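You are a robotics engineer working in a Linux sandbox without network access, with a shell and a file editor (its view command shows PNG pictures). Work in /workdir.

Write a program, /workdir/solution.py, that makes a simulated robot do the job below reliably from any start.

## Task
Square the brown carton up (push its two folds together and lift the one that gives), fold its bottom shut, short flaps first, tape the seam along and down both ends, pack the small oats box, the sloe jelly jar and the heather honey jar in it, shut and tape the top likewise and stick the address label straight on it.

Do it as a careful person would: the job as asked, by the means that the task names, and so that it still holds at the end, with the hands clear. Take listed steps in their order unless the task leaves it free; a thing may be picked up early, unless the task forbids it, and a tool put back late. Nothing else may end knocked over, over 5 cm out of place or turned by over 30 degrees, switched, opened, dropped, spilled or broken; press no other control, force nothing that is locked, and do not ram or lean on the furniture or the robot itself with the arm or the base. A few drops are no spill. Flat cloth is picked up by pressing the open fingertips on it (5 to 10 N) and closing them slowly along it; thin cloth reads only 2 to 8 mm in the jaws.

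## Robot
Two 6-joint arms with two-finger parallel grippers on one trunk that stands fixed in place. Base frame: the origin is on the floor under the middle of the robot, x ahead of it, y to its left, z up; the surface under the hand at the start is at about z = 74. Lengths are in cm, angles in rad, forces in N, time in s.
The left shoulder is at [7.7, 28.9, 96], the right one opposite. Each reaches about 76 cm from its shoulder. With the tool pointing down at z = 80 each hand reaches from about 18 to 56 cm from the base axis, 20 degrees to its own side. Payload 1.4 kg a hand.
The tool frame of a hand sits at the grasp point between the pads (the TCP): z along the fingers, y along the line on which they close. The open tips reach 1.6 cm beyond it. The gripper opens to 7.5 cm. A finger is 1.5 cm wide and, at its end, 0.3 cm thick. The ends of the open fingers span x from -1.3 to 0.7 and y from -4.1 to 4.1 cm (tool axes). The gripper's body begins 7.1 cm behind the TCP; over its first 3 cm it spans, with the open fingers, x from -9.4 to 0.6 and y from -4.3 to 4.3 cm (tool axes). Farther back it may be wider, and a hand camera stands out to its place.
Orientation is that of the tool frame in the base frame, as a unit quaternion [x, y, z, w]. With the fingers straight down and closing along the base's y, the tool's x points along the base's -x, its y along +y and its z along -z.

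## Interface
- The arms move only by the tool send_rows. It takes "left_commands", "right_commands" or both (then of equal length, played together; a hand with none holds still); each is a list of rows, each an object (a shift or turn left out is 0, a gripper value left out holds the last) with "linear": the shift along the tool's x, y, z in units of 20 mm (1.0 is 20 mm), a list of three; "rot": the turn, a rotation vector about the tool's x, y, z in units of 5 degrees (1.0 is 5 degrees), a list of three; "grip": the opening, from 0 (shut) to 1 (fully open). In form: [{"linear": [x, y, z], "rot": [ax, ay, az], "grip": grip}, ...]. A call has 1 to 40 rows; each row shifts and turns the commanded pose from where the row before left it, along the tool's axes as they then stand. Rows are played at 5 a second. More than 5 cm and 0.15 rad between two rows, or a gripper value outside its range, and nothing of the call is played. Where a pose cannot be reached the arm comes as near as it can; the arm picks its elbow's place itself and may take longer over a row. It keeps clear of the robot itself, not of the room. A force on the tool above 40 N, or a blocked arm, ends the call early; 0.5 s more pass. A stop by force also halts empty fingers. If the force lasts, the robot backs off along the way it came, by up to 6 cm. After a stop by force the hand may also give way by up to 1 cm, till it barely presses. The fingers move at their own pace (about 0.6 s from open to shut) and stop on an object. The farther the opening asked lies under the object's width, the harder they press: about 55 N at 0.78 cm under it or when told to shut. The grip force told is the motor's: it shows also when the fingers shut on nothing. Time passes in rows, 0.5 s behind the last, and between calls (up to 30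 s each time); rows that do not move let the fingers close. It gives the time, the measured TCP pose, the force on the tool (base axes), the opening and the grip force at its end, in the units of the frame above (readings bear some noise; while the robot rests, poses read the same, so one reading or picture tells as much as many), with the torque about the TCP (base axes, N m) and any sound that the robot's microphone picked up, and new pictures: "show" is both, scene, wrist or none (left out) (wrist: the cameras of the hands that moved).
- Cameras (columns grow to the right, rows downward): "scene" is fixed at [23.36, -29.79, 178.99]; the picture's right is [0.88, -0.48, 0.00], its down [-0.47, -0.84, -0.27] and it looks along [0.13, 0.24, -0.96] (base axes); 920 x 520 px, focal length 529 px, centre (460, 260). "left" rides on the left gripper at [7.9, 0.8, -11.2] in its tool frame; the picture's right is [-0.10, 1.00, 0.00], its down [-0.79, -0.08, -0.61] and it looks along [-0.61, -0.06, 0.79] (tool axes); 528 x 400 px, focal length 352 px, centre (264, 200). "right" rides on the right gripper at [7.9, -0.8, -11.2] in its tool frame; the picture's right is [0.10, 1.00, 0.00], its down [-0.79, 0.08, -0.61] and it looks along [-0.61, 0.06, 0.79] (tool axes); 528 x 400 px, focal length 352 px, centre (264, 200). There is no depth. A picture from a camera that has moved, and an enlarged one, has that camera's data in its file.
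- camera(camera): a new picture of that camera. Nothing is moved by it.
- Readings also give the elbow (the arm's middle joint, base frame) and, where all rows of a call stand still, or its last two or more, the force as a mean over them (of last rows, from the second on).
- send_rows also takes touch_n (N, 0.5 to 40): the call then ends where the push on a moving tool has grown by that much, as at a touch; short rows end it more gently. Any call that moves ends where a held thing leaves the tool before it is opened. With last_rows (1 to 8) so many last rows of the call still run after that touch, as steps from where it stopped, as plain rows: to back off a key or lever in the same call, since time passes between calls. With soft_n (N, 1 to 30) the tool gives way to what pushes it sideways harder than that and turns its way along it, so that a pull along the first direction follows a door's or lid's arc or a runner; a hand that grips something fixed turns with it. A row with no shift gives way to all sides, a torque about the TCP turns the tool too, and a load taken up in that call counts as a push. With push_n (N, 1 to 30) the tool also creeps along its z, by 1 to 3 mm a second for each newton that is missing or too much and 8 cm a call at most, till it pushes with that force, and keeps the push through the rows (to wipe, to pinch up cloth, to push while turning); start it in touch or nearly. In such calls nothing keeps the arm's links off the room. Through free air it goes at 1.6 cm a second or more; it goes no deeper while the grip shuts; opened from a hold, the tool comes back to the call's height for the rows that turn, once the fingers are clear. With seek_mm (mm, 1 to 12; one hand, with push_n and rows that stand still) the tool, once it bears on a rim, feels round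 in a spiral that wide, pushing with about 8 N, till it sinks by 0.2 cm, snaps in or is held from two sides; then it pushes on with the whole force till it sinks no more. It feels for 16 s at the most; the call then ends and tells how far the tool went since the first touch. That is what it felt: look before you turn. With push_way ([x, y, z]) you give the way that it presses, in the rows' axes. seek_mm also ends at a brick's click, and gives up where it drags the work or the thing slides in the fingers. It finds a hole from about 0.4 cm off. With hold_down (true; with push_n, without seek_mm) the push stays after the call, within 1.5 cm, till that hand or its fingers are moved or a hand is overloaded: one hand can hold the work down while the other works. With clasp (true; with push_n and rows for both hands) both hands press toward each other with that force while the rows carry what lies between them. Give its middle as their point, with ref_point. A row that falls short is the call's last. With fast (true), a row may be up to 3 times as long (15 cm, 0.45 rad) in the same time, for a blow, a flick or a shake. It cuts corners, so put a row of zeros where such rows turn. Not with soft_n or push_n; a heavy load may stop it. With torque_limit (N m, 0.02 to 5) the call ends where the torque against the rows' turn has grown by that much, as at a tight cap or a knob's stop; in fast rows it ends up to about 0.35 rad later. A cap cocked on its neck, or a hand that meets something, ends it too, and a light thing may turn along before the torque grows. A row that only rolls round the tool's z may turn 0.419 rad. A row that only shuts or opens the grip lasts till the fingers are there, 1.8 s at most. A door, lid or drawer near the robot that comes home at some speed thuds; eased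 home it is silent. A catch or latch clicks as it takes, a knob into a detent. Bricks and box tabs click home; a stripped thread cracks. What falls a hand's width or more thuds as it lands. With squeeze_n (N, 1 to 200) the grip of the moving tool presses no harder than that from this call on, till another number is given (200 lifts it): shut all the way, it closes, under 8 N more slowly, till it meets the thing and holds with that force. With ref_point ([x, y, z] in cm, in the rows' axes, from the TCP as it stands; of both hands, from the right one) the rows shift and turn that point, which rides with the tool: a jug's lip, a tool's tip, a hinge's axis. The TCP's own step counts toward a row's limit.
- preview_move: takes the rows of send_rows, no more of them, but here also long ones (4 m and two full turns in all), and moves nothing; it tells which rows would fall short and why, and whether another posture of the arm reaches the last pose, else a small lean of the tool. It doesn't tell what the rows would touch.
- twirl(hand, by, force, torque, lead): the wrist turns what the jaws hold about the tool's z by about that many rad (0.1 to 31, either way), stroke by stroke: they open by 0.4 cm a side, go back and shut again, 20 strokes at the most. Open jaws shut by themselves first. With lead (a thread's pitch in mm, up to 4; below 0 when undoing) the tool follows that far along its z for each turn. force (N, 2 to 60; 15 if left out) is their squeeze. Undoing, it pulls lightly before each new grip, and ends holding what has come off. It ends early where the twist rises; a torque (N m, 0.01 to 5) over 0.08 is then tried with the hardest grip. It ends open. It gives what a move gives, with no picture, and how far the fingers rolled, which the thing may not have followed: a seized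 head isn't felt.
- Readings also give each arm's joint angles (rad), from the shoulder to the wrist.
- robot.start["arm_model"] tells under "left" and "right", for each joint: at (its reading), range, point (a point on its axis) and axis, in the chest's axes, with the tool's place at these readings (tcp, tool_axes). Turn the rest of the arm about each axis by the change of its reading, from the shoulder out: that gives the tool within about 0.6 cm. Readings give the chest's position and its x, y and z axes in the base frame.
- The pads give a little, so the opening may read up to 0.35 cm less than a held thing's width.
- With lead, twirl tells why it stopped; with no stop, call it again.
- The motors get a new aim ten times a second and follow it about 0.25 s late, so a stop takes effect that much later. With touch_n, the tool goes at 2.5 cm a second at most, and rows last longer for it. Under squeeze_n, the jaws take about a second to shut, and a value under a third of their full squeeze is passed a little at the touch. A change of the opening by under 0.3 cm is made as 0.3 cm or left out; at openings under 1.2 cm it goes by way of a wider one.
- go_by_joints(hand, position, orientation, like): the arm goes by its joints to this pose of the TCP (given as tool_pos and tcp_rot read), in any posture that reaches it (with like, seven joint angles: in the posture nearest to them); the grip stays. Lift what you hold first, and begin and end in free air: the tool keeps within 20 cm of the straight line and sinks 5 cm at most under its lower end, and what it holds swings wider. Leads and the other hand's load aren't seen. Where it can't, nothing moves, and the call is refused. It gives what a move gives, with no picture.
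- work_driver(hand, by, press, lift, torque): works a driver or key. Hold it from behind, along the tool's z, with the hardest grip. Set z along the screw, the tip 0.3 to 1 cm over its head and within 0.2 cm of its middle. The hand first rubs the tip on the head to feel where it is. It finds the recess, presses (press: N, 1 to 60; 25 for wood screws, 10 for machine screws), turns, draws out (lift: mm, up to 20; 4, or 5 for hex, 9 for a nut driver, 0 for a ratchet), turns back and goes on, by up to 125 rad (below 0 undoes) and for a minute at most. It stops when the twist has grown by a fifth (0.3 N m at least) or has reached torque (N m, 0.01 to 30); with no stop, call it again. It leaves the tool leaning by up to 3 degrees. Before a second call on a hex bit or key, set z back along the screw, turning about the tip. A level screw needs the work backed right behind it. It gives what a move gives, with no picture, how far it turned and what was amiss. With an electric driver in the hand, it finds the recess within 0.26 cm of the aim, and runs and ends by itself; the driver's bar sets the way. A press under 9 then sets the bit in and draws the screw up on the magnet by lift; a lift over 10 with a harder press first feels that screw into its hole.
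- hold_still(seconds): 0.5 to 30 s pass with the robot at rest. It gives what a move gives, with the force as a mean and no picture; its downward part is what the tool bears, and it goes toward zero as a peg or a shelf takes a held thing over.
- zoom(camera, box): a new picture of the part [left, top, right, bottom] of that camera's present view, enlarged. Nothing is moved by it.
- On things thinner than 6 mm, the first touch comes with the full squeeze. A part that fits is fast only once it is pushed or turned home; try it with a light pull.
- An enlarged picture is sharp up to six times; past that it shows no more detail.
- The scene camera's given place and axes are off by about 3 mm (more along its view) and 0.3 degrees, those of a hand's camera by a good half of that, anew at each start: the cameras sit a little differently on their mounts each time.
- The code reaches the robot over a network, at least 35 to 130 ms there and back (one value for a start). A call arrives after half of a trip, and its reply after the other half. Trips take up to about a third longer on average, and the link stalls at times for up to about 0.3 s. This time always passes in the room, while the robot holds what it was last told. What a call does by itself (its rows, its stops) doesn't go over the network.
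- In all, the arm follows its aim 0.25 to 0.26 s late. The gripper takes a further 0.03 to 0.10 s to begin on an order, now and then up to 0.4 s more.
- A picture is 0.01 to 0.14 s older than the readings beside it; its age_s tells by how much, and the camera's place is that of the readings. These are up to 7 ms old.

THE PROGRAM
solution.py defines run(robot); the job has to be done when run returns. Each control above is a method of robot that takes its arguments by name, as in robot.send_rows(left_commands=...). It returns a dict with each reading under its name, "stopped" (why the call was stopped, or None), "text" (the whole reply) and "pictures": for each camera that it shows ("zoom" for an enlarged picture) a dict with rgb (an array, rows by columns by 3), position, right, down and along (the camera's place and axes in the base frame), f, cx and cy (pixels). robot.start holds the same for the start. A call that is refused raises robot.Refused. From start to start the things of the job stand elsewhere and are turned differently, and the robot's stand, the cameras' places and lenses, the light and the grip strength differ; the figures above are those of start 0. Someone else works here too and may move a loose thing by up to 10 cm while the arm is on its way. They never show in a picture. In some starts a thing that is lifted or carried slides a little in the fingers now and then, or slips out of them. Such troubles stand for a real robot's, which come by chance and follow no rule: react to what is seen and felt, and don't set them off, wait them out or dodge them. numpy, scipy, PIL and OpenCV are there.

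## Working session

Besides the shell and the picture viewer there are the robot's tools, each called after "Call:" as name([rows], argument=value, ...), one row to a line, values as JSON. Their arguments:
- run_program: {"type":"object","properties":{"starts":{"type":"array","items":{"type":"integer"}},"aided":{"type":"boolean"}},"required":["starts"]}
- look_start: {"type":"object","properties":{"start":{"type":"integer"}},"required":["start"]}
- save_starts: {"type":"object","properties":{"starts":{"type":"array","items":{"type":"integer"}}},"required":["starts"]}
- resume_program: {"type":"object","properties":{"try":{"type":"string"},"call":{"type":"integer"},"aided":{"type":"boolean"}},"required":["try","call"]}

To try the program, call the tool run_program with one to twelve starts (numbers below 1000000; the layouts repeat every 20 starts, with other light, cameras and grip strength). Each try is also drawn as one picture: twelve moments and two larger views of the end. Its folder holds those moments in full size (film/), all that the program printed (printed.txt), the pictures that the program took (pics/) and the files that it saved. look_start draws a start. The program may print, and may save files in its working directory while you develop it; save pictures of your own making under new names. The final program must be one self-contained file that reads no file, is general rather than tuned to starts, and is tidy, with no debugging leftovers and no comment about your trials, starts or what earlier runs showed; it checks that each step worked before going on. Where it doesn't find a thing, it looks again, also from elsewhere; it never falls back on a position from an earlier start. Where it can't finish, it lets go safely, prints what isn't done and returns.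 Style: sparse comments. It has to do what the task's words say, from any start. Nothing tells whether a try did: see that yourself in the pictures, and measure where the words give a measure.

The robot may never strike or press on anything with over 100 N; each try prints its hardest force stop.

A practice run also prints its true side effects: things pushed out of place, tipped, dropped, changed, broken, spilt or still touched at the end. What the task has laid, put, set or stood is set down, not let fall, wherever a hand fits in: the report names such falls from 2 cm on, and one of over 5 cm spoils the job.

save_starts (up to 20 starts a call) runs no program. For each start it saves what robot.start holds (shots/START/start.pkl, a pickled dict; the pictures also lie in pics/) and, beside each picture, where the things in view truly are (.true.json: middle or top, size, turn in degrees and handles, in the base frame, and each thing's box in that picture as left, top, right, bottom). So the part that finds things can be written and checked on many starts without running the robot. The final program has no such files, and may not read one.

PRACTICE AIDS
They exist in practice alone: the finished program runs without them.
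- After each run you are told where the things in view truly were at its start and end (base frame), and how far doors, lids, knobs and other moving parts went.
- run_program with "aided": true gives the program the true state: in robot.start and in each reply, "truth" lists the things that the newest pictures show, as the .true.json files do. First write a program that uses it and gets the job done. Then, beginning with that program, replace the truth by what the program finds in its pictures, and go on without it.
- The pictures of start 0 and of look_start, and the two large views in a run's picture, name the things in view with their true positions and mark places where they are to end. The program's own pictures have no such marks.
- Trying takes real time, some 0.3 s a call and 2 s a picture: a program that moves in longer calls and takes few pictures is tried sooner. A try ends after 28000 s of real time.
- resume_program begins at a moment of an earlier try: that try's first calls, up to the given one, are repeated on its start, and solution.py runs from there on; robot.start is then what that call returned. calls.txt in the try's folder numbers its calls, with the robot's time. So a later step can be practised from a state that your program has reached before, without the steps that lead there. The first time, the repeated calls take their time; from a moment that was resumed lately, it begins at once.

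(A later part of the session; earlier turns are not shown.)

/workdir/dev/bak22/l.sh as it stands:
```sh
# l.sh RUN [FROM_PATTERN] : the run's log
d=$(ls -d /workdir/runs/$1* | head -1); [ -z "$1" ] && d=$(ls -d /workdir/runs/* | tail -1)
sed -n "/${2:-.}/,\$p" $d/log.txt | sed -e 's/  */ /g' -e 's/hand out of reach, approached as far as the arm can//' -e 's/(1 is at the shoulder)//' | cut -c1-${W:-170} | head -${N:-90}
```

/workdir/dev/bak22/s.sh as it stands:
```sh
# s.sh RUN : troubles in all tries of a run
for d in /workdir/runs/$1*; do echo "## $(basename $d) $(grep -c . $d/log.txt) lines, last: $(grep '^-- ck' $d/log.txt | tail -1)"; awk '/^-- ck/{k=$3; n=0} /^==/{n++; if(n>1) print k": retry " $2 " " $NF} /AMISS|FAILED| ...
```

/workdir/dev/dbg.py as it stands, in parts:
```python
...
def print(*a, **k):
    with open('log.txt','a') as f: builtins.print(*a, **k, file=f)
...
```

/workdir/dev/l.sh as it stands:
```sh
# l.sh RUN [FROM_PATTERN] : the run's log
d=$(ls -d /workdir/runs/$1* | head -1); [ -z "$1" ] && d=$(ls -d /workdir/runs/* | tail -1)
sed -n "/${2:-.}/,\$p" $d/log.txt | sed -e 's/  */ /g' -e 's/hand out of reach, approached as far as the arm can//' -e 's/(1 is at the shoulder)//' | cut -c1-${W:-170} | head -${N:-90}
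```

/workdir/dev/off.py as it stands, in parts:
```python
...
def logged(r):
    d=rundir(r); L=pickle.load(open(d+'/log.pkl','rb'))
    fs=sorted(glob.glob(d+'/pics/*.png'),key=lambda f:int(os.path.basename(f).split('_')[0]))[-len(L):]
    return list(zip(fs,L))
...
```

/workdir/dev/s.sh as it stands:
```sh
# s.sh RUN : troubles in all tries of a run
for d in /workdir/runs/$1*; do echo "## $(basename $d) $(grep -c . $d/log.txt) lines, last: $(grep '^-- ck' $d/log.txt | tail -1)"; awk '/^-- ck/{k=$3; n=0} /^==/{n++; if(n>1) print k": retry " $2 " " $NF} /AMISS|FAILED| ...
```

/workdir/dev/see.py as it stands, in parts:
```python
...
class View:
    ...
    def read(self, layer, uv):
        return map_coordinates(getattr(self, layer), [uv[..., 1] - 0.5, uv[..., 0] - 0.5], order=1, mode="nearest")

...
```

Call:
run_program(starts=[212,210], aided=true)

```text
start 212: the program ran to its end; ended at 1202 s after 792 calls; force stops 0; side effects: none; picture: runs/163_start212/film.png
truly, at the start (base frame, cm): brown carton middle [49.4, -14.4, 74.2], turned -58.0 degrees; small oats box middle [70.7, 4.4, 75.8], turned -80.0 degrees; brown carton inside top [45.6, -16.7, 81.8], turned -58.0 degrees; sloe jelly jar middle [41.1, 7.0, 77.1], turned 58.0 degrees; heather honey jar middle [41.6, 19.0, 77.1], turned 121.0 degrees; address label middle [55.5, 17.2, 81.5], turned -78.0 degrees; brown carton left bottom flap middle [40.4, -15.9, 74.8], turned to 0.0 degrees (shut 90.0, open 0.0); brown carton front bottom flap middle [41.9, -19.0, 74.2], turned to 0.0 degrees (shut 90.0, open 0.0); brown carton left wall middle [47.6, -11.4, 74.8], turned to 2.0 degrees (shut 90.0, open 0.0); brown carton left top flap middle [54.8, -6.9, 74.8],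 turned to 0.0 degrees (shut 90.0, open 0.0); brown carton back bottom flap middle [49.8, -31.8, 75.1], turned to 0.0 degrees (shut 90.0, open 0.0); brown carton front top flap middle [57.0, -9.7, 74.2], turned to 0.0 degrees (shut 90.0, open 0.0); brown carton back wall middle [57.3, -27.1, 75.1], turned to 178.0 degrees (shut 90.0, open 0.0); brown carton back top flap middle [64.9, -22.4, 75.1], turned to 0.0 degrees (shut 90.0, open 0.0)
truly, at the end (base frame, cm): brown carton middle [50.9, -11.9, 79.2], turned -81.0 degrees; address label middle [40.9, -14.0, 84.5], turned -172.0 degrees; brown carton right top flap middle [44.4, -20.4, 83.9], turned to 90.7 degrees (shut 90.0, open 0.0); brown carton right wall middle [45.0, -24.2, 79.2], turned to 89.4 degrees (shut 90.0, open 0.0); brown carton back top flap middle [39.5, -13.8, 84.3], turned to 90.2 degrees (shut 90.0, open 0.0); brown carton back wall middle [35.8, -14.3, 79.2], turned to 90.6 degrees (shut 90.0, open 0.0); brown carton left wall middle [41.7, -2.1, 79.2], turned to 89.4 degrees (shut 90.0, open 0.0); brown carton left top flap middle [42.3, -5.8, 83.9], turned to 89.9 degrees (shut 90.0, open 0.0); brown carton front top flap middle [47.2, -12.5, 84.3], turned to 90.2 degrees (shut 90.0, open 0.0); label feeder middle [58.1, 17.7, 77.7], turned -78.0 degrees; red tape gun middle [59.2, -59.9, 76.9], turned 24.0 degrees
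truly, parts that move: brown carton left bottom flap turns from 90 (shut) to 0 (open) degrees: 0 at the start, -1.4 to 155.4 on the way, 89.7 at the end; brown carton front bottom flap turns from 90 (shut) to 0 (open) degrees: 0 at the start, -2.1 to 90.5 on the way, 90 at the end; brown carton left wall turns from 90 (shut) to 0 (open) degrees: 2 at the start, 2 to 135 on the way, 89.4 at the end; brown carton left top flap turns from 90 (shut) to 0 (open) degrees: 0 at the start, -55.2 to 111.6 on the way, 89.9 at the end; brown carton back bottom flap turns from 90 (shut) to 0 (open) degrees: 0 at the start, -7.8 to 90.4 on the way, 90 at the end; brown carton front top flap turns from 90 (shut) to 0 (open) degrees: 0 at the start, -20.5 to 90.3 on the way, 90.2 at the end; brown carton back wall turns from 90 (shut) to 0 (open) degrees: 178 at the start, 45 to 178 on the way, 90.6 at the end; brown carton back top flap turns from 90 (shut) to 0 (open) degrees: 0 at the start, -19.6 to 90.3 on the way, 90.2 at the end
reached 20

start 210: the program ran to its end; ended at 1744 s after 1063 calls; force stops 0; side effects: parcel label is still touched; picture: runs/163_start210/film.png
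truly, at the start (base frame, cm): brown carton middle [37.7, -29.7, 74.2], turned -116.0 degrees; small oats box middle [37.0, 12.7, 75.8], turned 154.0 degrees; brown carton inside top [33.7, -27.7, 81.8], turned -116.0 degrees; sloe jelly jar middle [26.6, -3.3, 77.1], turned -102.0 degrees; heather honey jar middle [25.5, 7.6, 77.1], turned -49.0 degrees; address label middle [51.8, -4.0, 81.5], turned -71.0 degrees; brown carton left bottom flap middle [31.6, -22.8, 74.8], turned to 0.0 degrees (shut 90.0, open 0.0); brown carton front bottom flap middle [29.7, -25.8, 74.2], turned to 0.0 degrees (shut 90.0, open 0.0); brown carton left wall middle [39.2, -26.5, 74.8], turned to 2.0 degrees (shut 90.0, open 0.0); brown carton back bottom flap middle [23.2, -39.3, 75.1], turned to 0.0 degrees (shut 90.0, open 0.0); brown carton back wall middle [31.1, -43.2, 75.1], turned to 178.0 degrees (shut 90.0, open 0.0); brown carton left top flap middle [46.9, -30.2, 74.8], turned to 0.0 degrees (shut 90.0, open 0.0); brown carton front top flap middle [45.7, -33.6, 74.2], turned to 0.0 degrees (shut 90.0, open 0.0); brown carton right bottom flap middle [22.0, -42.6, 74.4], turned to -0.0 degrees (shut 90.0, open 0.0); brown carton right wall middle [29.6, -46.3, 74.4], turned to 2.0 degrees (shut 90.0, open 0.0); brown carton back top flap middle [39.1, -47.0, 75.1], turned to 0.0 degrees (shut 90.0, open 0.0)
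truly, at the end (base frame, cm): brown carton middle [45.5, -33.6, 79.2], turned -78.0 degrees; address label middle [34.7, -2.8, 105.8], turned 79.0 degrees; brown carton back top flap middle [34.3, -36.5, 84.3], turned to 90.1 degrees (shut 90.0, open 0.0); brown carton back wall middle [30.6, -37.3, 79.2], turned to 92.2 degrees (shut 90.0, open 0.0); brown carton right top flap middle [39.4, -42.7, 83.8], turned to 91.3 degrees (shut 90.0, open 0.0); brown carton left top flap middle [36.7, -28.2, 83.9], turned to 89.9 degrees (shut 90.0, open 0.0); label feeder middle [45.2, -4.0, 77.7], turned -74.0 degrees; brown carton front top flap middle [41.7, -34.4, 84.3], turned to 90.3 degrees (shut 90.0, open 0.0); brown carton left wall middle [35.8, -24.5, 79.2], turned to 87.8 degrees (shut 90.0, open 0.0); brown carton right wall middle [40.3, -46.4, 79.2], turned to 87.8 degrees (shut 90.0, open 0.0); red tape gun middle [39.6, -65.3, 76.9], turned 6.0 degrees
truly, parts that move: brown carton left bottom flap turns from 90 (shut) to 0 (open) degrees: 0 at the start, -1.5 to 167.4 on the way, 89.7 at the end; brown carton front bottom flap turns from 90 (shut) to 0 (open) degrees: 0 at the start, -5.6 to 90.4 on the way, 90 at the end; brown carton left wall turns from 90 (shut) to 0 (open) degrees: 2 at the start, 2 to 135 on the way, 87.8 at the end; brown carton back bottom flap turns from 90 (shut) to 0 (open) degrees: 0 at the start, -9.6 to 90.4 on the way, 90 at the end; brown carton back wall turns from 90 (shut) to 0 (open) degrees: 178 at the start, 45 to 178 on the way, 92.2 at the end; brown carton left top flap turns from 90 (shut) to 0 (open) degrees: 0 at the start, -58.4 to 111.9 on the way, 89.9 at the end; brown carton front top flap turns from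 90 (shut) to 0 (open) degrees: 0 at the start, -19.4 to 90.3 on the way, 90.3 at the end; brown carton right bottom flap turns from 90 (shut) to 0 (open) degrees: -0 at the start, -1.8 to 172 on the way, 89.7 at the end
FAILED 19 stick the label on a way was out of reach
```

```bash
cd /workdir/dev; N=14 ./s.sh 163; N=400 W=140 ./l.sh 163_start210 | grep -v -E '^   (flaps|look)' | awk '/== stick|== label/{p=1} {print}' | grep -E '==|AMISS|!|spin|sites|label|feeder' | cut -c1-130 | tail -90
```

```text
## 163_start210 546 lines, last: -- ck 19 call 923 real 2035
2: wide search 0.6667689 0.14065530881838162
2: wide search 0.7109324 0.13457317724491946
2: retry open_up t171
6: ! tight way 1.2 ('left', 'stand:-1.7')
7: ! tight way 0.4 ('left', 'stand:1.5') ('right', 'j3:2.2')
8: ! stop 615.4 stopped in row 32 (right hand): the held thing left the tool; the commanded pose is now the measured one []
8: ~ ['heard: thud']
8: AMISS stopped in row 32 (right hand): the held thing left the tool; the commanded pose is now the measured
8: retry tape_other_end t626
12: ! tight way 1.5 ('left', 'b(29,3):0.5')
13: ! stop 925.9 stopped in row 5 (left hand): the held thing left the tool; the commanded pose is now the measured one []
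13: AMISS stopped in row 5 (left hand): the held thing left the tool; the commanded pose is now the measured o
13: ! tight way 0.1 ('left', 'self:0.7')
13: ! stop 940.7 ["left n: row 1 (row 1: BODY; short by 0.9 cm and 0.017 rad)"]
## 163_start212 389 lines, last: -- ck 19 call 751 real 1525
1: retry prepare t108
1: ! tight way 0.7 ('left', 'reach:0.8')
6: AMISS the back flap does not go down
6: retry shut_long t367
6: ! stop 390.2 ["rightan: row 1 (row 1: the arm can't take that pose from this posture; short by 0.0 cm and 0.07 rad)"]
6: ! tight way 0.1 ('right', 'reach:0.9')
6: ! tight way 0.2 ('right', 'reach:1.3')
7: ! tight way 0.6 ('left', 'reach:1.2') ('right', 'b(44,-16):2.3')
8: ! tight way 0.2 ('right', 'reach:1.3')
12: ! tight way 0.4 ('left', 'reach:1.2')
13: ! tight way 0.8 ('left', 'reach:1.2')
14: ! tight way 0.8 ('left', 'reach:1.2')
16: ! stop 908.5 ["rightan: row 1 (row 1: the arm can't take that pose from this posture; short by 0.0 cm and 0.07 rad)"]
17: ! tight way 0.0 ('left', 'j5:2.4') ('right', 'reach:1.2')
== look_round () t0
== prepare () t40
 sites [ 32.5 -15.5] [ 30.5 -10. ] 19.0 31.0
== open_up () t93
== open_up () t171
== raise_tube () t224
== square () t262
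== shut_short () t283
== shut_long () t364
 ! tight way 1.2 ('left', 'stand:-1.7')
== turn_round () t493
 spin 63 1 1.4
 spin 44 1 1.8
 spin 47 0.75 0.7
 spin 60 1 1.8
 ! tight way 0.4 ('left', 'stand:1.5') ('right', 'j3:2.2')
== tape_other_end () t545
 ! stop 615.4 stopped in row 32 (right hand): the held thing left the tool; the commanded pose is now the measured one []
 AMISS stopped in row 32 (right hand): the held thing left the tool; the commanded pose is now the measured
== tape_other_end () t626
== lay_over () t815
== set_upright () t838
== widen () t861
== pack ('oats',) t882
 ! tight way 1.5 ('left', 'b(29,3):0.5')
== pack ('sloe',) t915
 ! stop 925.9 stopped in row 5 (left hand): the held thing left the tool; the commanded pose is now the measured one []
 AMISS stopped in row 5 (left hand): the held thing left the tool; the commanded pose is now the measured o
 ! tight way 0.1 ('left', 'self:0.7')
 ! stop 940.7 ["left n: row 1 (row 1: the arm would meet the robot's body; short by 0.9 cm and 0.017 rad)"]
 ! stop 941.5 ["left n: row 1 (row 1: the arm would meet the robot's body; short by 0.6 cm and 0.0 rad)"]
 ! stop 942.4 ["left n: row 1 (row 1: the arm would meet the robot's body; short by 1.0 cm and 0.0 rad)"]
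 ! stop 943.2 ["left n: row 1 (row 1: the arm would meet the robot's body; short by 0.6 cm and 0.0 rad)"]
 ! stop 944.0 ["left n: row 1 (row 1: the arm would meet the robot's body; short by 1.0 cm and 0.017 rad)"]
 ! tight way 0.3 ('left', 'self:0.1') ('right', 'j3:2.3')
== pack ('sloe',) t961
 ! tight way 0.6 ('left', 'reach:1.4')
== pack ('honey',) t1000
 ! tight way 0.1 ('left', 'reach:1.9')
== shut_short () t1033
== shut_long () t1088
 spin 7 1 1.6
 ! tight way 1.2 ('left', 'stand:-2.5')
== shut_long () t1234
```

View /workdir/runs/163_start210/film.png

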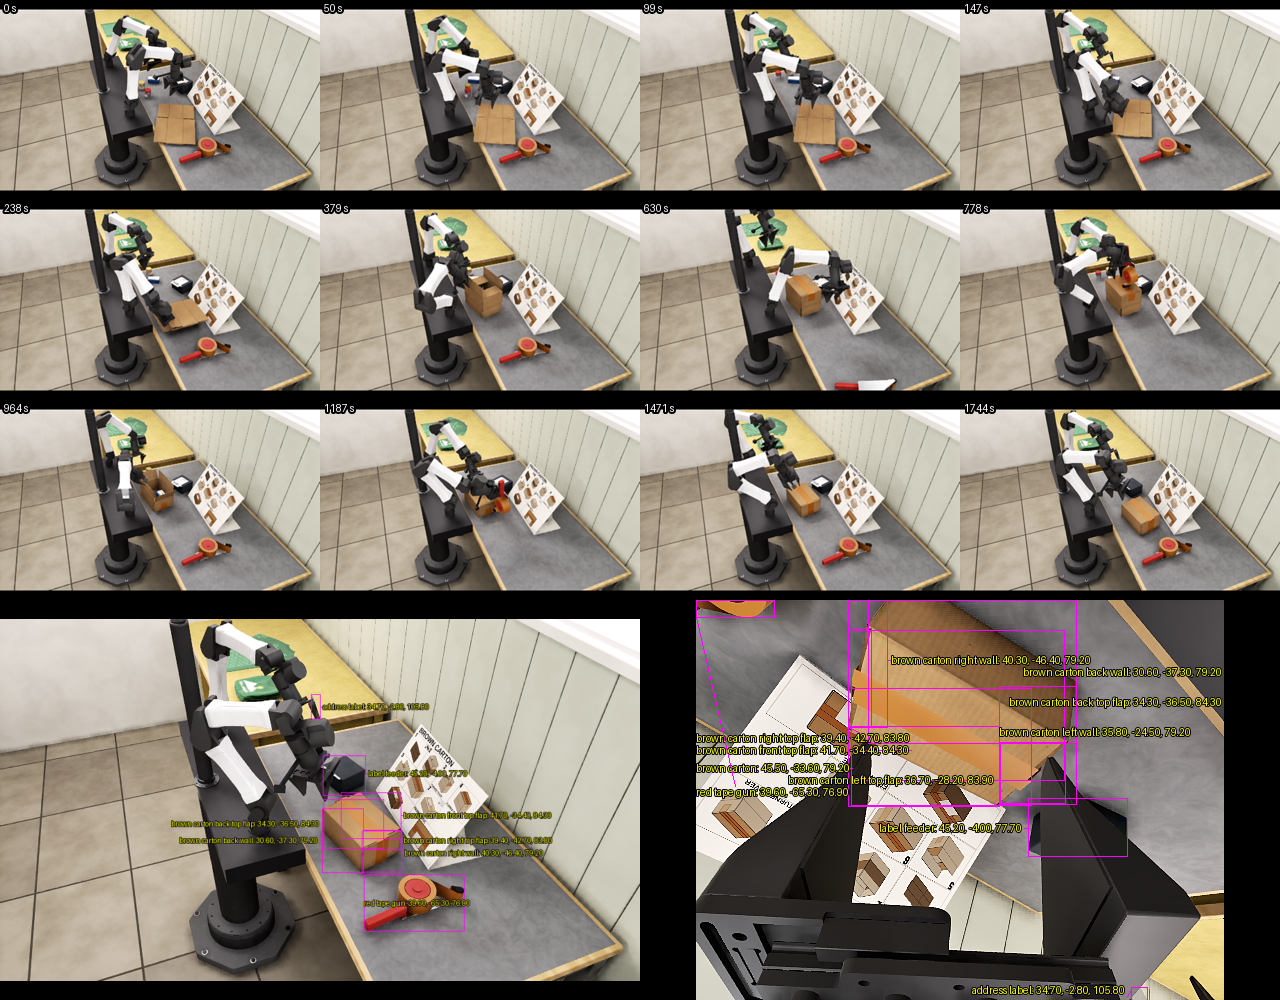

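```bash
cd /workdir/dev && grep -n -E '== shut_long' /workdir/runs/163_start210/log.txt; awk '/== shut_long \(\) t1088/{p=1} p' /workdir/runs/163_start210/log.txt | cut -c1-170 | grep -v -E '^   (in hand|take |hold|found|find)' | head -150
```

```text
112:== shut_long () t364
326:== shut_long () t1088
374:== shut_long () t1234
== shut_long () t1088
   spin 7 1 1.6
   look#290 slr [0.56] d0.16 o[30.9 -9.  79.3] yaw-84 th92 err[0.1 1.2] 0 th-0 flaps -6 -8 92 63 / -4 -12 88 61
   look#293 slr [0.67] d0.15 o[ 32.1 -15.8  79.3] yaw-79 th92 err[0.1 1.4] 0 th-0 flaps -6 -8 92 63 / -4 -12 88 61
   look#296 slr [0.67] d0.14 o[ 32.1 -15.8  79.3] yaw-79 th92 err[0.1 1.7] 0 th-0 flaps -6 -8 92 63 / -7 -9 88 65
   back 2.0
   front -1.0
   ! tight way 1.2 ('left', 'stand:-2.5')
   plough 22 -1.0 0.4 [-0.7 -0. ] 0.0
   plough 42 -1.2 1.0 [-1.  -0.1] 0.0
   plough 58 -0.4 0.6 [-1.  -0.1] 0.0
   plough 74 -0.6 0.8 [-0.9 -0.1] 0.0
   plough 90 -0.5 1.4 [-0.7 -0.1] 0.0
   plough 91 -0.6 0.8 [-0.2 -0. ] 0.0
   hook 30 0.6 [-0.6 -0.1 -0.1] [0.  0.1] 0.0
   hook 50 0.4 [-0.5  0.1 -0.1] [-0. -0.] 0.0
   hook 48 -0.2 [0.  0.3 0.2] [-0.  0.] 0.0
   hook 61 -0.5 [0.2 0.4 0.4] [-0.  0.] 0.0
   hook 74 -0.7 [0.2 0.4 0.7] [-0. -0.] 0.0
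   hook 86 -0.3 [-0.   0.4  0.3] [-0.1 -0.1] 0.0
   hook 91 0.1 [ 0.2  0.5 -0.1] [-0.1 -0. ] 0.0
   held shut [ 0.75 -0.2   0.27]
   look#299 slr [0.82] d0.19 o[ 31.9 -15.9  79.2] yaw-83 th92 err[0.  1.6] 0 th-0 flaps 90 90 92 90 / 90 90 90 90
   stands front 0 4 0.0
   stands front 15 0 0.0
   stands front 30 0 0.0
   stands front 42 5 0.0
   stands back 0 35 0.0
   stands back 15 32 0.0
   stands back 30 14 0.03
   stands back 42 3 0.14
   [1175.3] gripped | r [ 35.2 -67.4  76.5] e[-0.7 -1.   1.8] r1.1 F[-5  2  6] w2.19
   look#306 sl [0.59] d0.34 o[ 31.9 -15.9  79.2] yaw-83 th92 err[-0.   1.8] 0 th-0 flaps 90 90 92 90 / 90 90 90 90
   roller [15.   0.5  0.5]
   roller [12.6 -0.4  3.9]
   roller [12.5 -0.1  4.7]
   roller [11.4  0.2  6.2]
   roller [3.7 0.2 6.2]
   roller [-8.2  0.2  6.6]
   roller [-8.1 -0.1 18.2]
   look#313 slr [0.71] d0.15 o[ 31.9 -15.9  79.2] yaw-83 th92 err[-0.   1.6] 0 th-1 flaps 53 53 91 89 / 90 90 90 90
   tape [0.1 0.  0.  0.7 1.1 0.9 1.  1.3 1.  0.9 0.9]
== shut_long () t1234
   look#319 slr [0.66 0.77 0.64 0.75] d0.15 o[ 31.9 -15.9  79.2] yaw-83 th92 err[-0.   1.5] 0 th-1 flaps 53 53 91 89 / 60 99 90 90
   look#322 slr [0.65] d0.16 o[ 31.9 -15.9  79.2] yaw-83 th92 err[0.1 1.4] 1 th-1 flaps 53 53 91 89 / 59 99 90 90
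   held shut [-0.03  0.18  0.3 ]
   look#325 slr [0.58] d0.20 o[ 31.9 -15.9  79.2] yaw-83 th92 err[0.1 1.3] 0 th-1 flaps 90 90 91 90 / 90 90 90 90
   stands front 0 2 0.0
   stands front 15 1 0.17
   stands front 30 1 0.17
   stands front 42 1 0.21
   stands back 0 24 0.01
   stands back 15 25 0.0
   stands back 30 1 0.0
   stands back 42 0 0.0
   [1265.2] gripped | r [ 35.4 -67.7  76.5] e[-0.4 -1.   1.7] r1.5 F[-6  1  7] w2.19
   look#332 sl [0.52] d0.23 o[ 31.9 -15.9  79.2] yaw-83 th92 err[0.  1.2] 0 th-1 flaps 90 90 91 90 / 90 90 90 90
   roller [15.1  0.8  0.7]
   ~ ['heard: rip, rip']
   roller [12.4 -0.3  4. ]
   roller [12.4  0.1  4.9]
   roller [11.9  0.2  6.2]
   roller [ 9.3 -0.8  6.9]
   ~ ['heard: rip, rip']
   roller [ 3.9 -0.1  6.7]
   ~ ['heard: rip, rip']
   roller [-8.1  0.2  7. ]
   ~ ['heard: snap']
   roller [-8.3  0.3 19. ]
   look#339 slr [0.62] d0.16 o[ 31.9 -15.9  79.2] yaw-83 th92 err[0.1 1.6] 0 th-2 flaps 90 90 91 90 / 91 90 90 90
   tape [1.1 1.1 1.2 0.2 0.2 0.2 0.3 0.3 0.3 0.3 0.3]
-- ck 17 call 823 real 1805
== turn_round () t1326
   look#345 slr [0.62] d0.13 o[ 31.9 -15.9  79.2] yaw-83 th92 err[0.  1.5] 1 th-2 flaps 90 90 91 90 / 91 90 90 90
   spin 62 1 1.4
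   look#348 slr [0.9] d0.14 o[ 31.9 -15.9  79.2] yaw-83 th92 err[0.  1.7] 0 th-1 flaps 90 90 91 90 / 91 90 90 90
   look#351 slr [0.61] d0.16 o[ 33.  -17.   79.2] yaw-26 th92 err[0.2 1.4] 0 th-1 flaps 90 90 91 90 / 91 90 90 90
   spin 65 0.75 1.0
   look#354 slr [0.76] d0.15 o[ 33.  -17.   79.2] yaw-26 th92 err[0.  1.5] 0 th-0 flaps 90 90 91 90 / 91 89 90 90
   look#357 slr [0.56] d0.18 o[ 32.7 -16.   79.2] yaw18 th92 err[0.2 1.7] 0 th-1 flaps 90 90 91 90 / 91 90 90 90
   spin 43 1 1.4
   ! tight way 0.5 ('left', 'stand:0.6') ('right', 'self:1.9')
   look#360 slr [0.89] d0.17 o[ 32.7 -16.   79.2] yaw18 th92 err[0.1 1.5] 0 th0 flaps 90 90 91 90 / 91 90 90 90
   look#363 slr [0.64] d0.16 o[ 35.8 -17.5  79.2] yaw38 th92 err[-0.2  1.1] 1 th-0 flaps 90 90 91 90 / 91 90 90 90
   spin 65 0.75 1.4
   look#366 slr [0.64] d0.15 o[ 35.8 -17.5  79.2] yaw38 th92 err[-0.1  1.4] 1 th-1 flaps 90 90 91 90 / 91 90 90 90
   look#369 slr [0.63] d0.13 o[ 33.6 -16.6  79.2] yaw75 th92 err[-0.   1.3] 0 th-0 flaps 90 90 91 90 / 91 90 90 90
   spin 28 1 1.8
   look#372 slr [0.64] d0.13 o[ 33.6 -16.6  79.2] yaw75 th92 err[-0.1  1.2] 0 th-1 flaps 90 90 91 90 / 91 89 90 90
   look#375 slr [0.5] d0.18 o[ 33.4 -16.3  79.2] yaw97 th92 err[0.2 1.2] 0 th-1 flaps 90 90 91 90 / 91 90 90 90
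-- ck 18 call 871 real 1890
== tape_other_end () t1383
   look#378 slr [0.71] d0.14 o[ 33.4 -16.3  79.2] yaw-83 th92 err[0.1 1.6] 0 th-1 flaps 90 90 90 91 / 90 91 90 90
   held shut [ 0.46 -0.69  0.33]
   [1411.1] gripped | r [ 35.  -67.3  76.5] e[-0.3 -1.2  1.6] r1.9 F[-4  0  8] w2.19
   look#385 sl [0.51] d0.38 o[ 33.4 -16.3  79.2] yaw-83 th92 err[0.1 1.5] 0 th-1 flaps 90 90 90 91 / 90 90 90 90
   roller [15.4  0.7  0.8]
   ~ ['heard: rip, rip']
   roller [12.9 -0.   4.3]
   roller [12.9  0.1  5.2]
   roller [12.3  0.3  6.4]
   roller [ 9.2 -1.   6.9]
   ~ ['heard: rip, rip']
   roller [3.7 0.  6.9]
   ~ ['heard: rip, rip']
   roller [-7.7 -0.1  7. ]
   ~ ['heard: snap']
   roller [-8.   0.1 19.2]
   look#392 slr [0.78] d0.14 o[ 33.4 -16.3  79.2] yaw-83 th92 err[0.1 1.7] 0 th-1 flaps 90 90 90 91 / 91 91 90 90
   tape [1.1 1.  1.1 0.2 0.2 0.4 0.4 0.4 0.4 0.3 0.3]
-- ck 19 call 923 real 2035
== label () t1470
   look#398 slr [0.78] d0.14 o[ 33.4 -16.3  79.2] yaw-83 th92 err[0.1 1.7] 0 th-1 flaps 90 90 90 91 / 91 91 90 90
   feeder room -2.3
   spin 6 1 1.8
   look#401 slr [0.57] d0.17 o[ 33.4 -16.3  79.2] yaw-83 th92 err[0.1 1.5] 1 th-1 flaps 90 90 90 91 / 91 91 90 90
   look#404 slr [0.66] d0.14 o[ 36.7 -31.3  79.2] yaw-80 th92 err[0.1 1.4] 0 th-1 flaps 90 90 90 91 / 91 91 90 90
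   look#407 slr [0.59] d0.10 o[ 36.7 -31.3  79.2] yaw-80 th92 err[0.2 1.3] 1 th0 flaps 90 90 90 91 / 91 91 90 90
   feeder room 1.5
   [1506.3] nipped | l [46.9 -3.5 81.9] e[-0.2  0.2 -0.7] r0.4 F[-4  1 -3] w0.57
   ! stop 1513.5 stopped in row 11 (left hand): the held thing left the tool; the commanded pose is now the measured one []
   AMISS stopped in row 11 (left hand): the held thing left the tool; the commanded pose is now the measured 
== label () t1518
   label in hand [ 9.91  0.13 -0.01  0.    0.71] 0.16 [0.41 0.5  0.11 0.29 0.17]
   label in hand [ 9.9   0.4  -0.    0.01  0.7 ] 0.15 [0.7  0.36 0.11 0.3  0.18]
   label in hand [9.9  1.22 0.04 0.05 0.67] 0.22 [0.7  0.4  0.1  0.3  0.17]
   AMISS the label is not in the fingers
== label () t1531
   look#415 slr [0.63] d0.10 o[ 36.7 -31.3  79.2] yaw-80 th92 err[0.1 1.4] 1 th0 flaps 90 90 90 91 / 91 91 90 90
   feeder room 2.5
   feeder room -0.9
   spin 3 1 1.6
   look#420 slr [0.57] d0.15 o[ 36.7 -31.3  79.2] yaw-80 th92 err[0.1 1.3] 0 th-0 flaps 90 90 90 91 / 90 90 90 90
   look#423 slr [0.56] d0.15 o[ 38.  -35.5  79.2] yaw-78 th92 err[0.1 1.3] 0 th-0 flaps 90 90 90 91 / 91 91 90 90
   look#426 slr [0.7] d0.11 o[ 38.  -35.5  79.2] yaw-78 th92 err[0.1 1.4] 0 th0 flaps 90 90 90 91 / 91 91 90 90
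   feeder room 1.6
   ! stop 1563.9  ["left n: row 28 (row 28: the arm would meet the robot's body; short by 0.9 cm and 0.122 rad)"]
   anchored left 0.1 None
   ! stop 1565.6  ["left n: row 1 (row 1: the arm would meet the robot's body; short by 0.7 cm and 0.105 rad)"]
   ! stop 1566.4  ["left n: row 1 (row 1: the arm would meet the robot's body; short by 0.7 cm and 0.105 rad)"]
   ! stop 1567.2  ["left n: row 1 (row 1: the arm would meet the robot's body; short by 0.6 cm and 0.087 rad)"]
   AMISS a way was out of reach
   anchored left 0.2 None
   ! tight way 0.4 ('left', 'stand:1.1') ('right', 'j3:2.1')
== label () t1586
   look#429 slr [0.55] d0.11 o[ 38.  -35.5  79.2] yaw-78 th92 err[0.1 1.3] 1 th1 flaps 90 90 90 91 / 91 91 90 90
   feeder room 1.7
   ! stop 1593.6  ["left n: row 20 (row 20: the arm would meet the robot's body; short by 0.6 cm and 0.07 rad)"]
   ! stop 1594.4  ["left n: row 1 (row 1: the arm would meet the robot's body; short by 0.9 cm and 0.087 rad)"]
   anchored left 0.1 None
```

```bash
cd /workdir/dev && grep -v '#D$' s_label.py; awk '/== label \(\) t1586/{p=1} p' /workdir/runs/163_start210/log.txt | grep -v 'stop 1' | cut -c1-150 | head -40; cat o3.py m2.py | head -30; ls /workdir/runs/163_start210/pics | wc -l
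```

```text
# ---------------------------------------------------------------- the label

LABEL, NIP, DROOP, PATCH = vec(11.4, 7.6, 0.02), 1.5, rad(40), -2.6


def nipping(p, way):
    return tip(p, axes(way * math.cos(rad(30)) - Z * math.sin(rad(30)), x=np.cross(way, Z)))


def label_grasp(x):
    way = heading(x[2])
    return nipping(apply(on_table(x), (NIP - LABEL[0] / 2, 0, 7.5)), way), way


class Labeller(Retriever):
    sticky = stuck = False

    def clear_feeder(self):
        """Shifts the carton aside if it stands where the hand has to go for the label."""
        T, way = label_grasp(self.places["label"])
        swept = np.vstack([balls("left", ease("left", pose(up * Z - back * way) @ T), 5.0) for back, up in ((0, 0), (4, 1), (10, 8))])
        for _ in range(4):
            c = self.carton
            if clearance(swept, c.blocks()) > 0.5:
                break
            place = self.site(*c.o[:2], lambda p: clearance(swept, c.but(standing(p, FACING, UPRIGHT).T).blocks()) > 2.5)
            self.spin(place, np.clip(wrap(FACING - azimuth(c.a)), -SLIGHT, SLIGHT))
            self.park()
            self.look(bend=0.01)

    def take_label(self):
        for _ in range(4):
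            before = self.places["label"]
            self.clear_feeder()
            T, way = label_grasp(before)
            near = ease("left", pose(Z - 4 * way) @ T)
            self.travel(left=ease("left", backed(near, 0, 3)), grips={"left": 5.0})
            self.go("left", near, speed=8)
            self.settle("left", near, tries=1)
            self.find("label", "left")
            if np.abs((self.places["label"] - before) * (1, 1, 10)).max() < 2:
                break
            self.rise(5, ["left"])
        T, way = label_grasp(self.places["label"])
        T = ease("left", T)
        self.go("left", pose(-2.5 * way) @ T, grip=3.0, speed=5)
        self.go("left", T, speed=4)
        self.settle("left", T, tries=1, within=0.4)
        self.jaws("left", 0, squeeze_n=20)
        self.sticky = True
        T = self.at("left")
        self.go("left", [ease("left", pose(up * Z - back * way) @ T) for back, up in ((1, 1.5), (3, 3), (6, 5), (10, 8))], speed=4)

    def label_in_hand(self):
        """How far the label reaches beyond the fingertips, how far it lies aside and how it is turned."""
        found = []
        for y in (-3, -12, 5):
            T = ease("left", nipping(vec(self.carton.o[0] - 3, y, TABLE + 22), self.carton.a))
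            self.travel(left=T)
            self.settle("left", T, tries=1)
            p, way = apply(self.at("left"), TIP), level(self.at("left")[:3, 2])[0]
            shape = lambda x: [(pose(p + x[3] * Z, turn(Z, azimuth(way)) @ turn(Y, x[4]) @ turn(Z, x[2])) @ pose((x[0] - LABEL[0] / 2, x[1], 0)), LABEL)]
            x, doubt, share = fit(self.views_of(p + 4 * way, 36, []), shape, (LABEL[0] - NIP, 0, 0, 0, DROOP), (0.7, 1, 0.15, 0.3, 0.2), "white", (2, 1.2, 0.7, 0.4))
            found += [(doubt[2], x[:3])] if share > 0.25 else []
            if share > 0.5 and doubt[2] < 0.05:
                break
        if not found:
            self.sticky = False
            raise Amiss("the label is not in the fingers")
        return min(found, key=lambda f: f[0])[1]

    def on_patch(self, a, b, up):
        c = self.carton
        return c.o + a * c.a + (b + PATCH) * c.b + (HINGE["front"] + BOARD + up) * Z

    def dab(self, a, b, up, force=0):
        return pushing("right", touching(self.on_patch(a, b, up), leaning(self.carton, "right", 25), -Z), -force * Z)

    def lay_label(self):
        """The far end goes down first; a right fingertip holds it while the left hand draws off."""
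        reach, aside, skew = self.label_in_hand()

        def arc(angle):
            p = self.on_patch(LABEL[0] / 2 - reach * math.cos(rad(angle)), -aside, reach * math.sin(rad(angle)) + 0.4)
            return ease("left", nipping(p, turn(Z, -skew) @ self.carton.a))
        for _ in range(3):
            before = self.carton
            self.travel(left=ease("left", backed(arc(45), 0, 4)))
            self.settle("left", ease("left", backed(arc(45), 0, 4)), tries=1)
            if gap(before.T, self.look(hands=["right"], loose=1.0, bend=0.01).T)[0] < 2:
                break
        for angle in (52, 42, 32, 20, 10, 0):
            self.go("left", arc(angle) @ inv(self.at("left")) @ self.aim["left"], speed=4)
        self.sticky, self.stuck = False, True
        self.travel(right=self.dab(3.5, 0, 4), grips={"right": 0})
        self.go("right", [self.dab(*step) for step in ((3.5, 0, 0.5), (3.5, 0, 0, 6), (3.5, 0, 1.5), (0.5, 0, 1.5), (0.5, 0, 0, 6))], speed=5)
        self.go("left", backed(self.aim["left"], 0, 0.5), grip=1.3, rest=3)
        self.go("left", [pose(up * Z - back * self.carton.a) @ self.aim["left"] for back, up in ((4, 0), (9, 4))], speed=4)
        self.park("left")
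        self.go("right", self.dab(0.5, 0, 2.5), speed=7)

    def press_label(self):
        way = []
        for a, b in ((-2, 0), (-4.6, -2.4), (-4.6, 2.4), (0, 2.4), (0, -2.4), (4.6, -2.4), (4.6, 2.4)):
            way += [self.dab(a, b, 1.8), self.dab(a, b, 0, 6), self.dab(a, b, 1.8)]
        self.travel(right=self.dab(-2, 0, 2.5), grips={"right": 0})
        self.go("right", way + [self.dab(4.6, 2.4, 5)], speed=7)
        self.park("right")

    def label_on_top(self):
        """The label's place on the carton's top and its turn from the seam, or None."""
        c = self.glance(bend=0.01) or self.carton
        shape = lambda x: [(c.T @ pose((x[0], x[1], HINGE["front"] + BOARD), turn(Z, x[2])), LABEL)]
        x, _, share = fit(self.views, shape, (0, PATCH, 0), (3, 3, 0.3), "white")
        return x if share > 0.3 else None
== label () t1586
   look#429 slr [0.55] d0.11 o[ 38.  -35.5  79.2] yaw-78 th92 err[0.1 1.3] 1 th1 flaps 90 90 90 91 / 91 91 90 90
   feeder room 1.7
   anchored left 0.1 None
   AMISS a way was out of reach
   anchored left 0.1 None
   ! tight way 0.5 ('left', 'stand:1.1') ('right', 'j3:2.2')
== label () t1618
   look#432 slr [0.51] d0.11 o[ 38.  -35.5  79.2] yaw-78 th92 err[0.2 1.3] 1 th1 flaps 90 90 90 91 / 91 91 90 90
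   feeder room 1.7
   anchored left 0.1 None
   AMISS a way was out of reach
   anchored left 0.1 None
   ! tight way 0.4 ('left', 'stand:1.2') ('right', 'j3:2.1')
== label () t1650
   look#435 slr [0.51] d0.11 o[ 38.  -35.5  79.2] yaw-78 th92 err[0.2 1.3] 1 th1 flaps 90 90 90 91 / 91 91 90 90
   feeder room 1.7
   anchored left 0.1 None
   AMISS a way was out of reach
   anchored left 0.0 None
   ! tight way 0.4 ('left', 'stand:1.2') ('right', 'j3:2.4')
== label () t1681
   look#438 slr [0.53] d0.11 o[ 38.  -35.5  79.2] yaw-78 th92 err[0.1 1.3] 1 th1 flaps 90 90 90 91 / 91 91 90 90
   feeder room 1.7
   anchored left 0.1 None
   AMISS a way was out of reach
   anchored left 0.1 None
   ! tight way 0.4 ('left', 'stand:1.1') ('right', 'j3:2.1')
== label () t1713
   look#441 slr [0.53] d0.11 o[ 38.  -35.5  79.2] yaw-78 th92 err[0.1 1.3] 1 th1 flaps 90 90 90 91 / 91 91 90 90
   feeder room 1.7
   anchored left 0.1 None
   AMISS a way was out of reach
   anchored left 0.1 None
   ! tight way 0.4 ('left', 'stand:1.2') ('right', 'j3:2.3')
FAILED a way was out of reach
exec(open('off.py').read())
r=sys.argv[1]; LG=logged(r)
ims=[np.array(Image.open(LG[int(i)-1][0]).convert('RGB')) for i in sys.argv[3:]]
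ims=[im if im.shape[1]==528 else cv2.resize(im[:,116:804],(528,400),interpolation=cv2.INTER_AREA) if im.shape[1]==920 else cv2.resize(im,(528,400)) for im in ims]
grid(ims,int(sys.argv[2]),400)
import sys,numpy as np,cv2
from PIL import Image
r=sys.argv[1]; cols=int(sys.argv[2])
import glob
ims=[]
for n in sys.argv[3:]:
    f=glob.glob(f'/workdir/runs/{r}/pics/{int(n):03d}_*.png')[0]
    im=np.array(Image.open(f).convert('RGB'))
    im=cv2.resize(im,(int(im.shape[1]*400/im.shape[0]),400),interpolation=cv2.INTER_AREA)
    c=np.zeros((400,708,3),np.uint8) ; c[:,:im.shape[1]]=im[:,:708]; ims.append(c)
while len(ims)%cols: ims.append(np.zeros_like(ims[0]))
Image.fromarray(np.vstack([np.hstack(ims[i:i+cols]) for i in range(0,len(ims),cols)])).save('/workdir/pics/z.jpg',quality=85)
888
```

```bash
cd /workdir/dev && python3 - <<'EOF'
exec(open('off.py').read())
LG=logged('163_start210')
for i in range(404,418): print(i+1, LG[i][0].split('/')[-1])
EOF
grep -n -E '^ *9(3[5-9]|4[0-9]|5[0-9]|6[0-9])[ :.]' /workdir/runs/163_start210/calls.txt | cut -c1-130 | head -40; ls /workdir/runs/163_start210/pics/*.png | sed -n '400,425p' | xargs -n1 basename | tr '\n' ' '
```

```text
405 1000_zoom.png
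406 1001_left.png
407 1002_right.png
408 1005_zoom.png
409 1006_left.png
410 1018_zoom.png
411 1021_zoom.png
412 1024_zoom.png
413 1029_zoom.png
414 1030_left.png
415 1031_right.png
416 1035_zoom.png
417 1036_left.png
418 1039_zoom.png
935:935 1487.5 s camera
936:936 1487.7 s camera
937:937 1491.6 s send_rows
938:938 1491.7 s zoom
939:939 1491.9 s camera
940:940 1492.0 s camera
941:941 1498.2 s send_rows
942:942 1499.2 s send_rows
943:943 1499.3 s zoom
944:944 1499.5 s camera
945:945 1501.1 s send_rows
946:946 1502.6 s send_rows
947:947 1503.4 s send_rows
948:948 1506.3 s send_rows
949:949 1510.7 s send_rows
950:950 1513.5 s send_rows
951:951 1514.7 s send_rows
952:952 1515.9 s send_rows
953:953 1517.5 s send_rows
954:954 1518.7 s send_rows
955:955 1519.5 s send_rows
956:956 1519.6 s zoom
957:957 1521.0 s send_rows
958:958 1521.8 s send_rows
959:959 1522.0 s zoom
960:960 1523.7 s send_rows
961:961 1524.5 s send_rows
962:962 1524.6 s zoom
963:963 1525.7 s send_rows
964:964 1527.2 s send_rows
965:965 1531.2 s send_rows
966:966 1533.1 s send_rows
967:967 1533.2 s zoom
968:968 1533.4 s camera
969:969 1533.5 s camera
908_right.png 911_zoom.png 912_left.png 913_right.png 915_zoom.png 916_left.png 917_right.png 920_zoom.png 921_left.png 922_right.png 924_zoom.png 925_left.png 926_right.png 929_zoom.png 930_left.png 931_right.png 933_zoom.png 934_left.png 935_right.png 941_zoom.png 942_right.png 951_right.png 952_zoom.png 953_left.png 954_zoom.png 955_left.png 
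```

```bash
cd /workdir/dev && python3 o3.py 163_start210 3 408 409 410 411 412 413 416 417 418
```

```text
(no output)
```

View /workdir/pics/z.jpg

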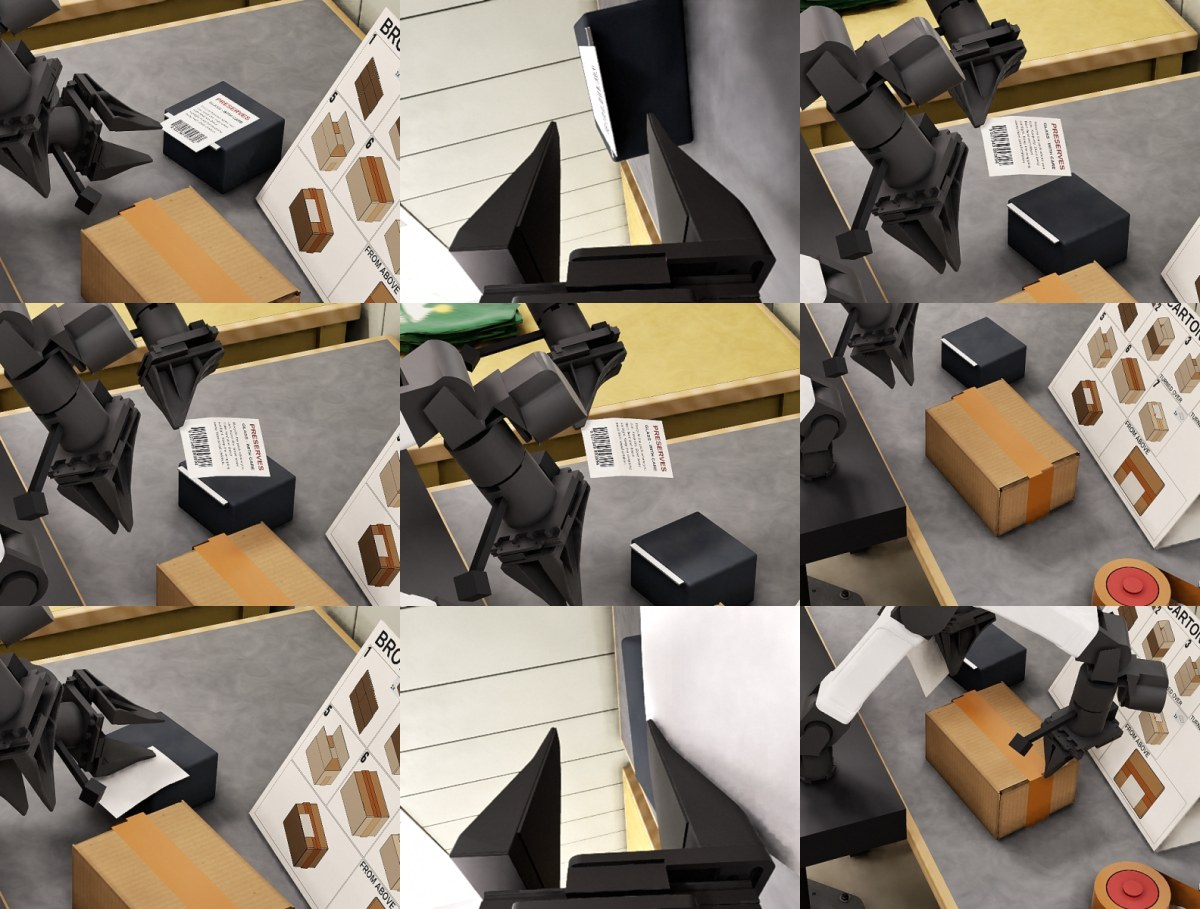

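```bash
cd /workdir/dev && grep -n -i -E 'label' /workdir/runs/163_start210/log.txt | cut -c1-170 | head -20; grep -h 'nipped' /workdir/runs/14[4-8]*/log.txt /workdir/runs/163*/log.txt | cut -c1-100 | tail -32; grep -n 'def find' -A26 s_look.py | cut -c1-200; grep -n '"label"' see.py s_look.py | cut -c1-260
```

```text
455:== label () t1470
463:   found label k0 0.58 true[51.8 -4.  81.5] yaw-71.0 tilt0 err[0.4 2.2] -0
467:== label () t1518
468:   label in hand [ 9.91  0.13 -0.01  0.    0.71] 0.16 [0.41 0.5  0.11 0.29 0.17]
469:   label in hand [ 9.9   0.4  -0.    0.01  0.7 ] 0.15 [0.7  0.36 0.11 0.3  0.18]
470:   label in hand [9.9  1.22 0.04 0.05 0.67] 0.22 [0.7  0.4  0.1  0.3  0.17]
471:   AMISS the label is not in the fingers
472:== label () t1531
475:   found label k0 0.29 true[40.4 -9.3 80.9] yaw-76.0 tilt169 err[0.4 1.9] 5
490:== label () t1586
501:== label () t1618
512:== label () t1650
523:== label () t1681
534:== label () t1713
   [1115.5] nipped | l [50.4  8.4 83. ] e[0.1 0.  1.1] r2.0 F[-3  2  3] w0.05
   [1163.4] nipped | l [46.8 -6.  82.8] e[-0.1  0.3  1.2] r3.1 F[-3  1  2] w0.03
   [1115.2] nipped | l [51.6 25.8 82.8] e[-0.1  0.8  1. ] r1.6 F[-2  0  2] w0.04
   [1155.3] nipped | l [50.3 15.5 82.9] e[ 0.2 -0.1  0.6] r1.8 F[-1 -1  2] w0.00
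   [1065.5] nipped | l [45.8 17.9 83.1] e[0.1 0.6 0.8] r2.2 F[-3  1  3] w0.03
   [1009.0] nipped | l [58.1 12.8 83.1] e[ 0.4 -0.6  1.3] r2.5 F[ 1 -1  1] w0.02
   [1290.8] nipped | l [61.4  3.4 83. ] e[0.2 0.  1.3] r2.0 F[-3  2  3] w0.00
   [999.1] nipped | l [46.9  3.  83. ] e[ 0.3 -0.1  1.2] r2.9 F[-2  1  1] w0.00
   [928.5] nipped | l [46.2 12.2 82.3] e[-0.   0.1  0.4] r1.5 F[-2  0  1] w0.01
   [1023.8] nipped | l [43.5 10.  83.5] e[ 0.2 -0.1  1.2] r3.1 F[-3  1  2] w0.05
   [1506.3] nipped | l [46.9 -3.5 81.9] e[-0.2  0.2 -0.7] r0.4 F[-4  1 -3] w0.57
   [1142.9] nipped | l [50.5 15.8 83.2] e[ 0.  -0.3  1.2] r2.3 F[-1  0  3] w0.00
176:    def find(self, name, hand, near=None):
177-        """Looks for a thing where it was, and then everywhere. The hand's own camera has the last word."""
178-        layer, parts = LOOKS[name][:2]
179-        near = self.places[name] if near is None else near
180-        target = vec(*near[:2], TABLE + 4)
181-        for k in range(4):
182-            if k:
183-                middle = target + 8 * heading(near[2]) * (name == "gun")
184-                self.watch({hand: middle}, (20 + 8 * k,), middle[None], [hand])
185-            views = self.views_of(target, 40, [hand]) if k < 2 else [self.view(camera) for camera in ("scene", *SIDE)]
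186-            for view in views:
187-                view.hide([part for other, x in self.places.items() if other != name for part in lay(x, LOOKS[other][3])], 0)
188-                view.hide([part for part in self.carton.panels().values() if part[0][2, 3] > TABLE + 3], 0)
189-            x = spot(views, name, near if k < 2 else None) if views else None
190-            if x is not None:
191-                for own in [v for v in views if v.hand == hand and k == 0 and name != "label"]:
192-                    finer, doubt, share = fit([own], lambda x: lay(x, parts), x, (1, 1, 0.1), layer, (1.2, 0.7, 0.4))
193-                    x = finer if share > 0.4 else x
194-                self.report_thing(name, x, k)  #D
195-                return self.note(name, x)
196-        raise Failed(f"the {name} was not found again")
197-
198-    def note(self, name, x):
199-        self.places[name] = x
200-        self.things[name] = [block(frame, size, 2.4 if LOOKS[name][3] is JAR else 0) for frame, size in lay(x, LOOKS[name][3])]
201-
202-    def calibrate(self, views, flat):
see.py:222:    "label": ("white", slab((0, 0, 7.5), (11.4, 7.6, 0.02)), range(-90, 90, 6),
see.py:232:         **dict.fromkeys(("label", "sloe", "honey", "oats"), ((16, 77), (-25, 46)))}
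s_look.py:191:                for own in [v for v in views if v.hand == hand and k == 0 and name != "label"]:
s_look.py:246:            for name in ("leaflet", "label", "gun", *GOODS):
s_look.py:252:            missing = [name for name in ("leaflet", "label", "gun", *GOODS) if name not in self.places]
```

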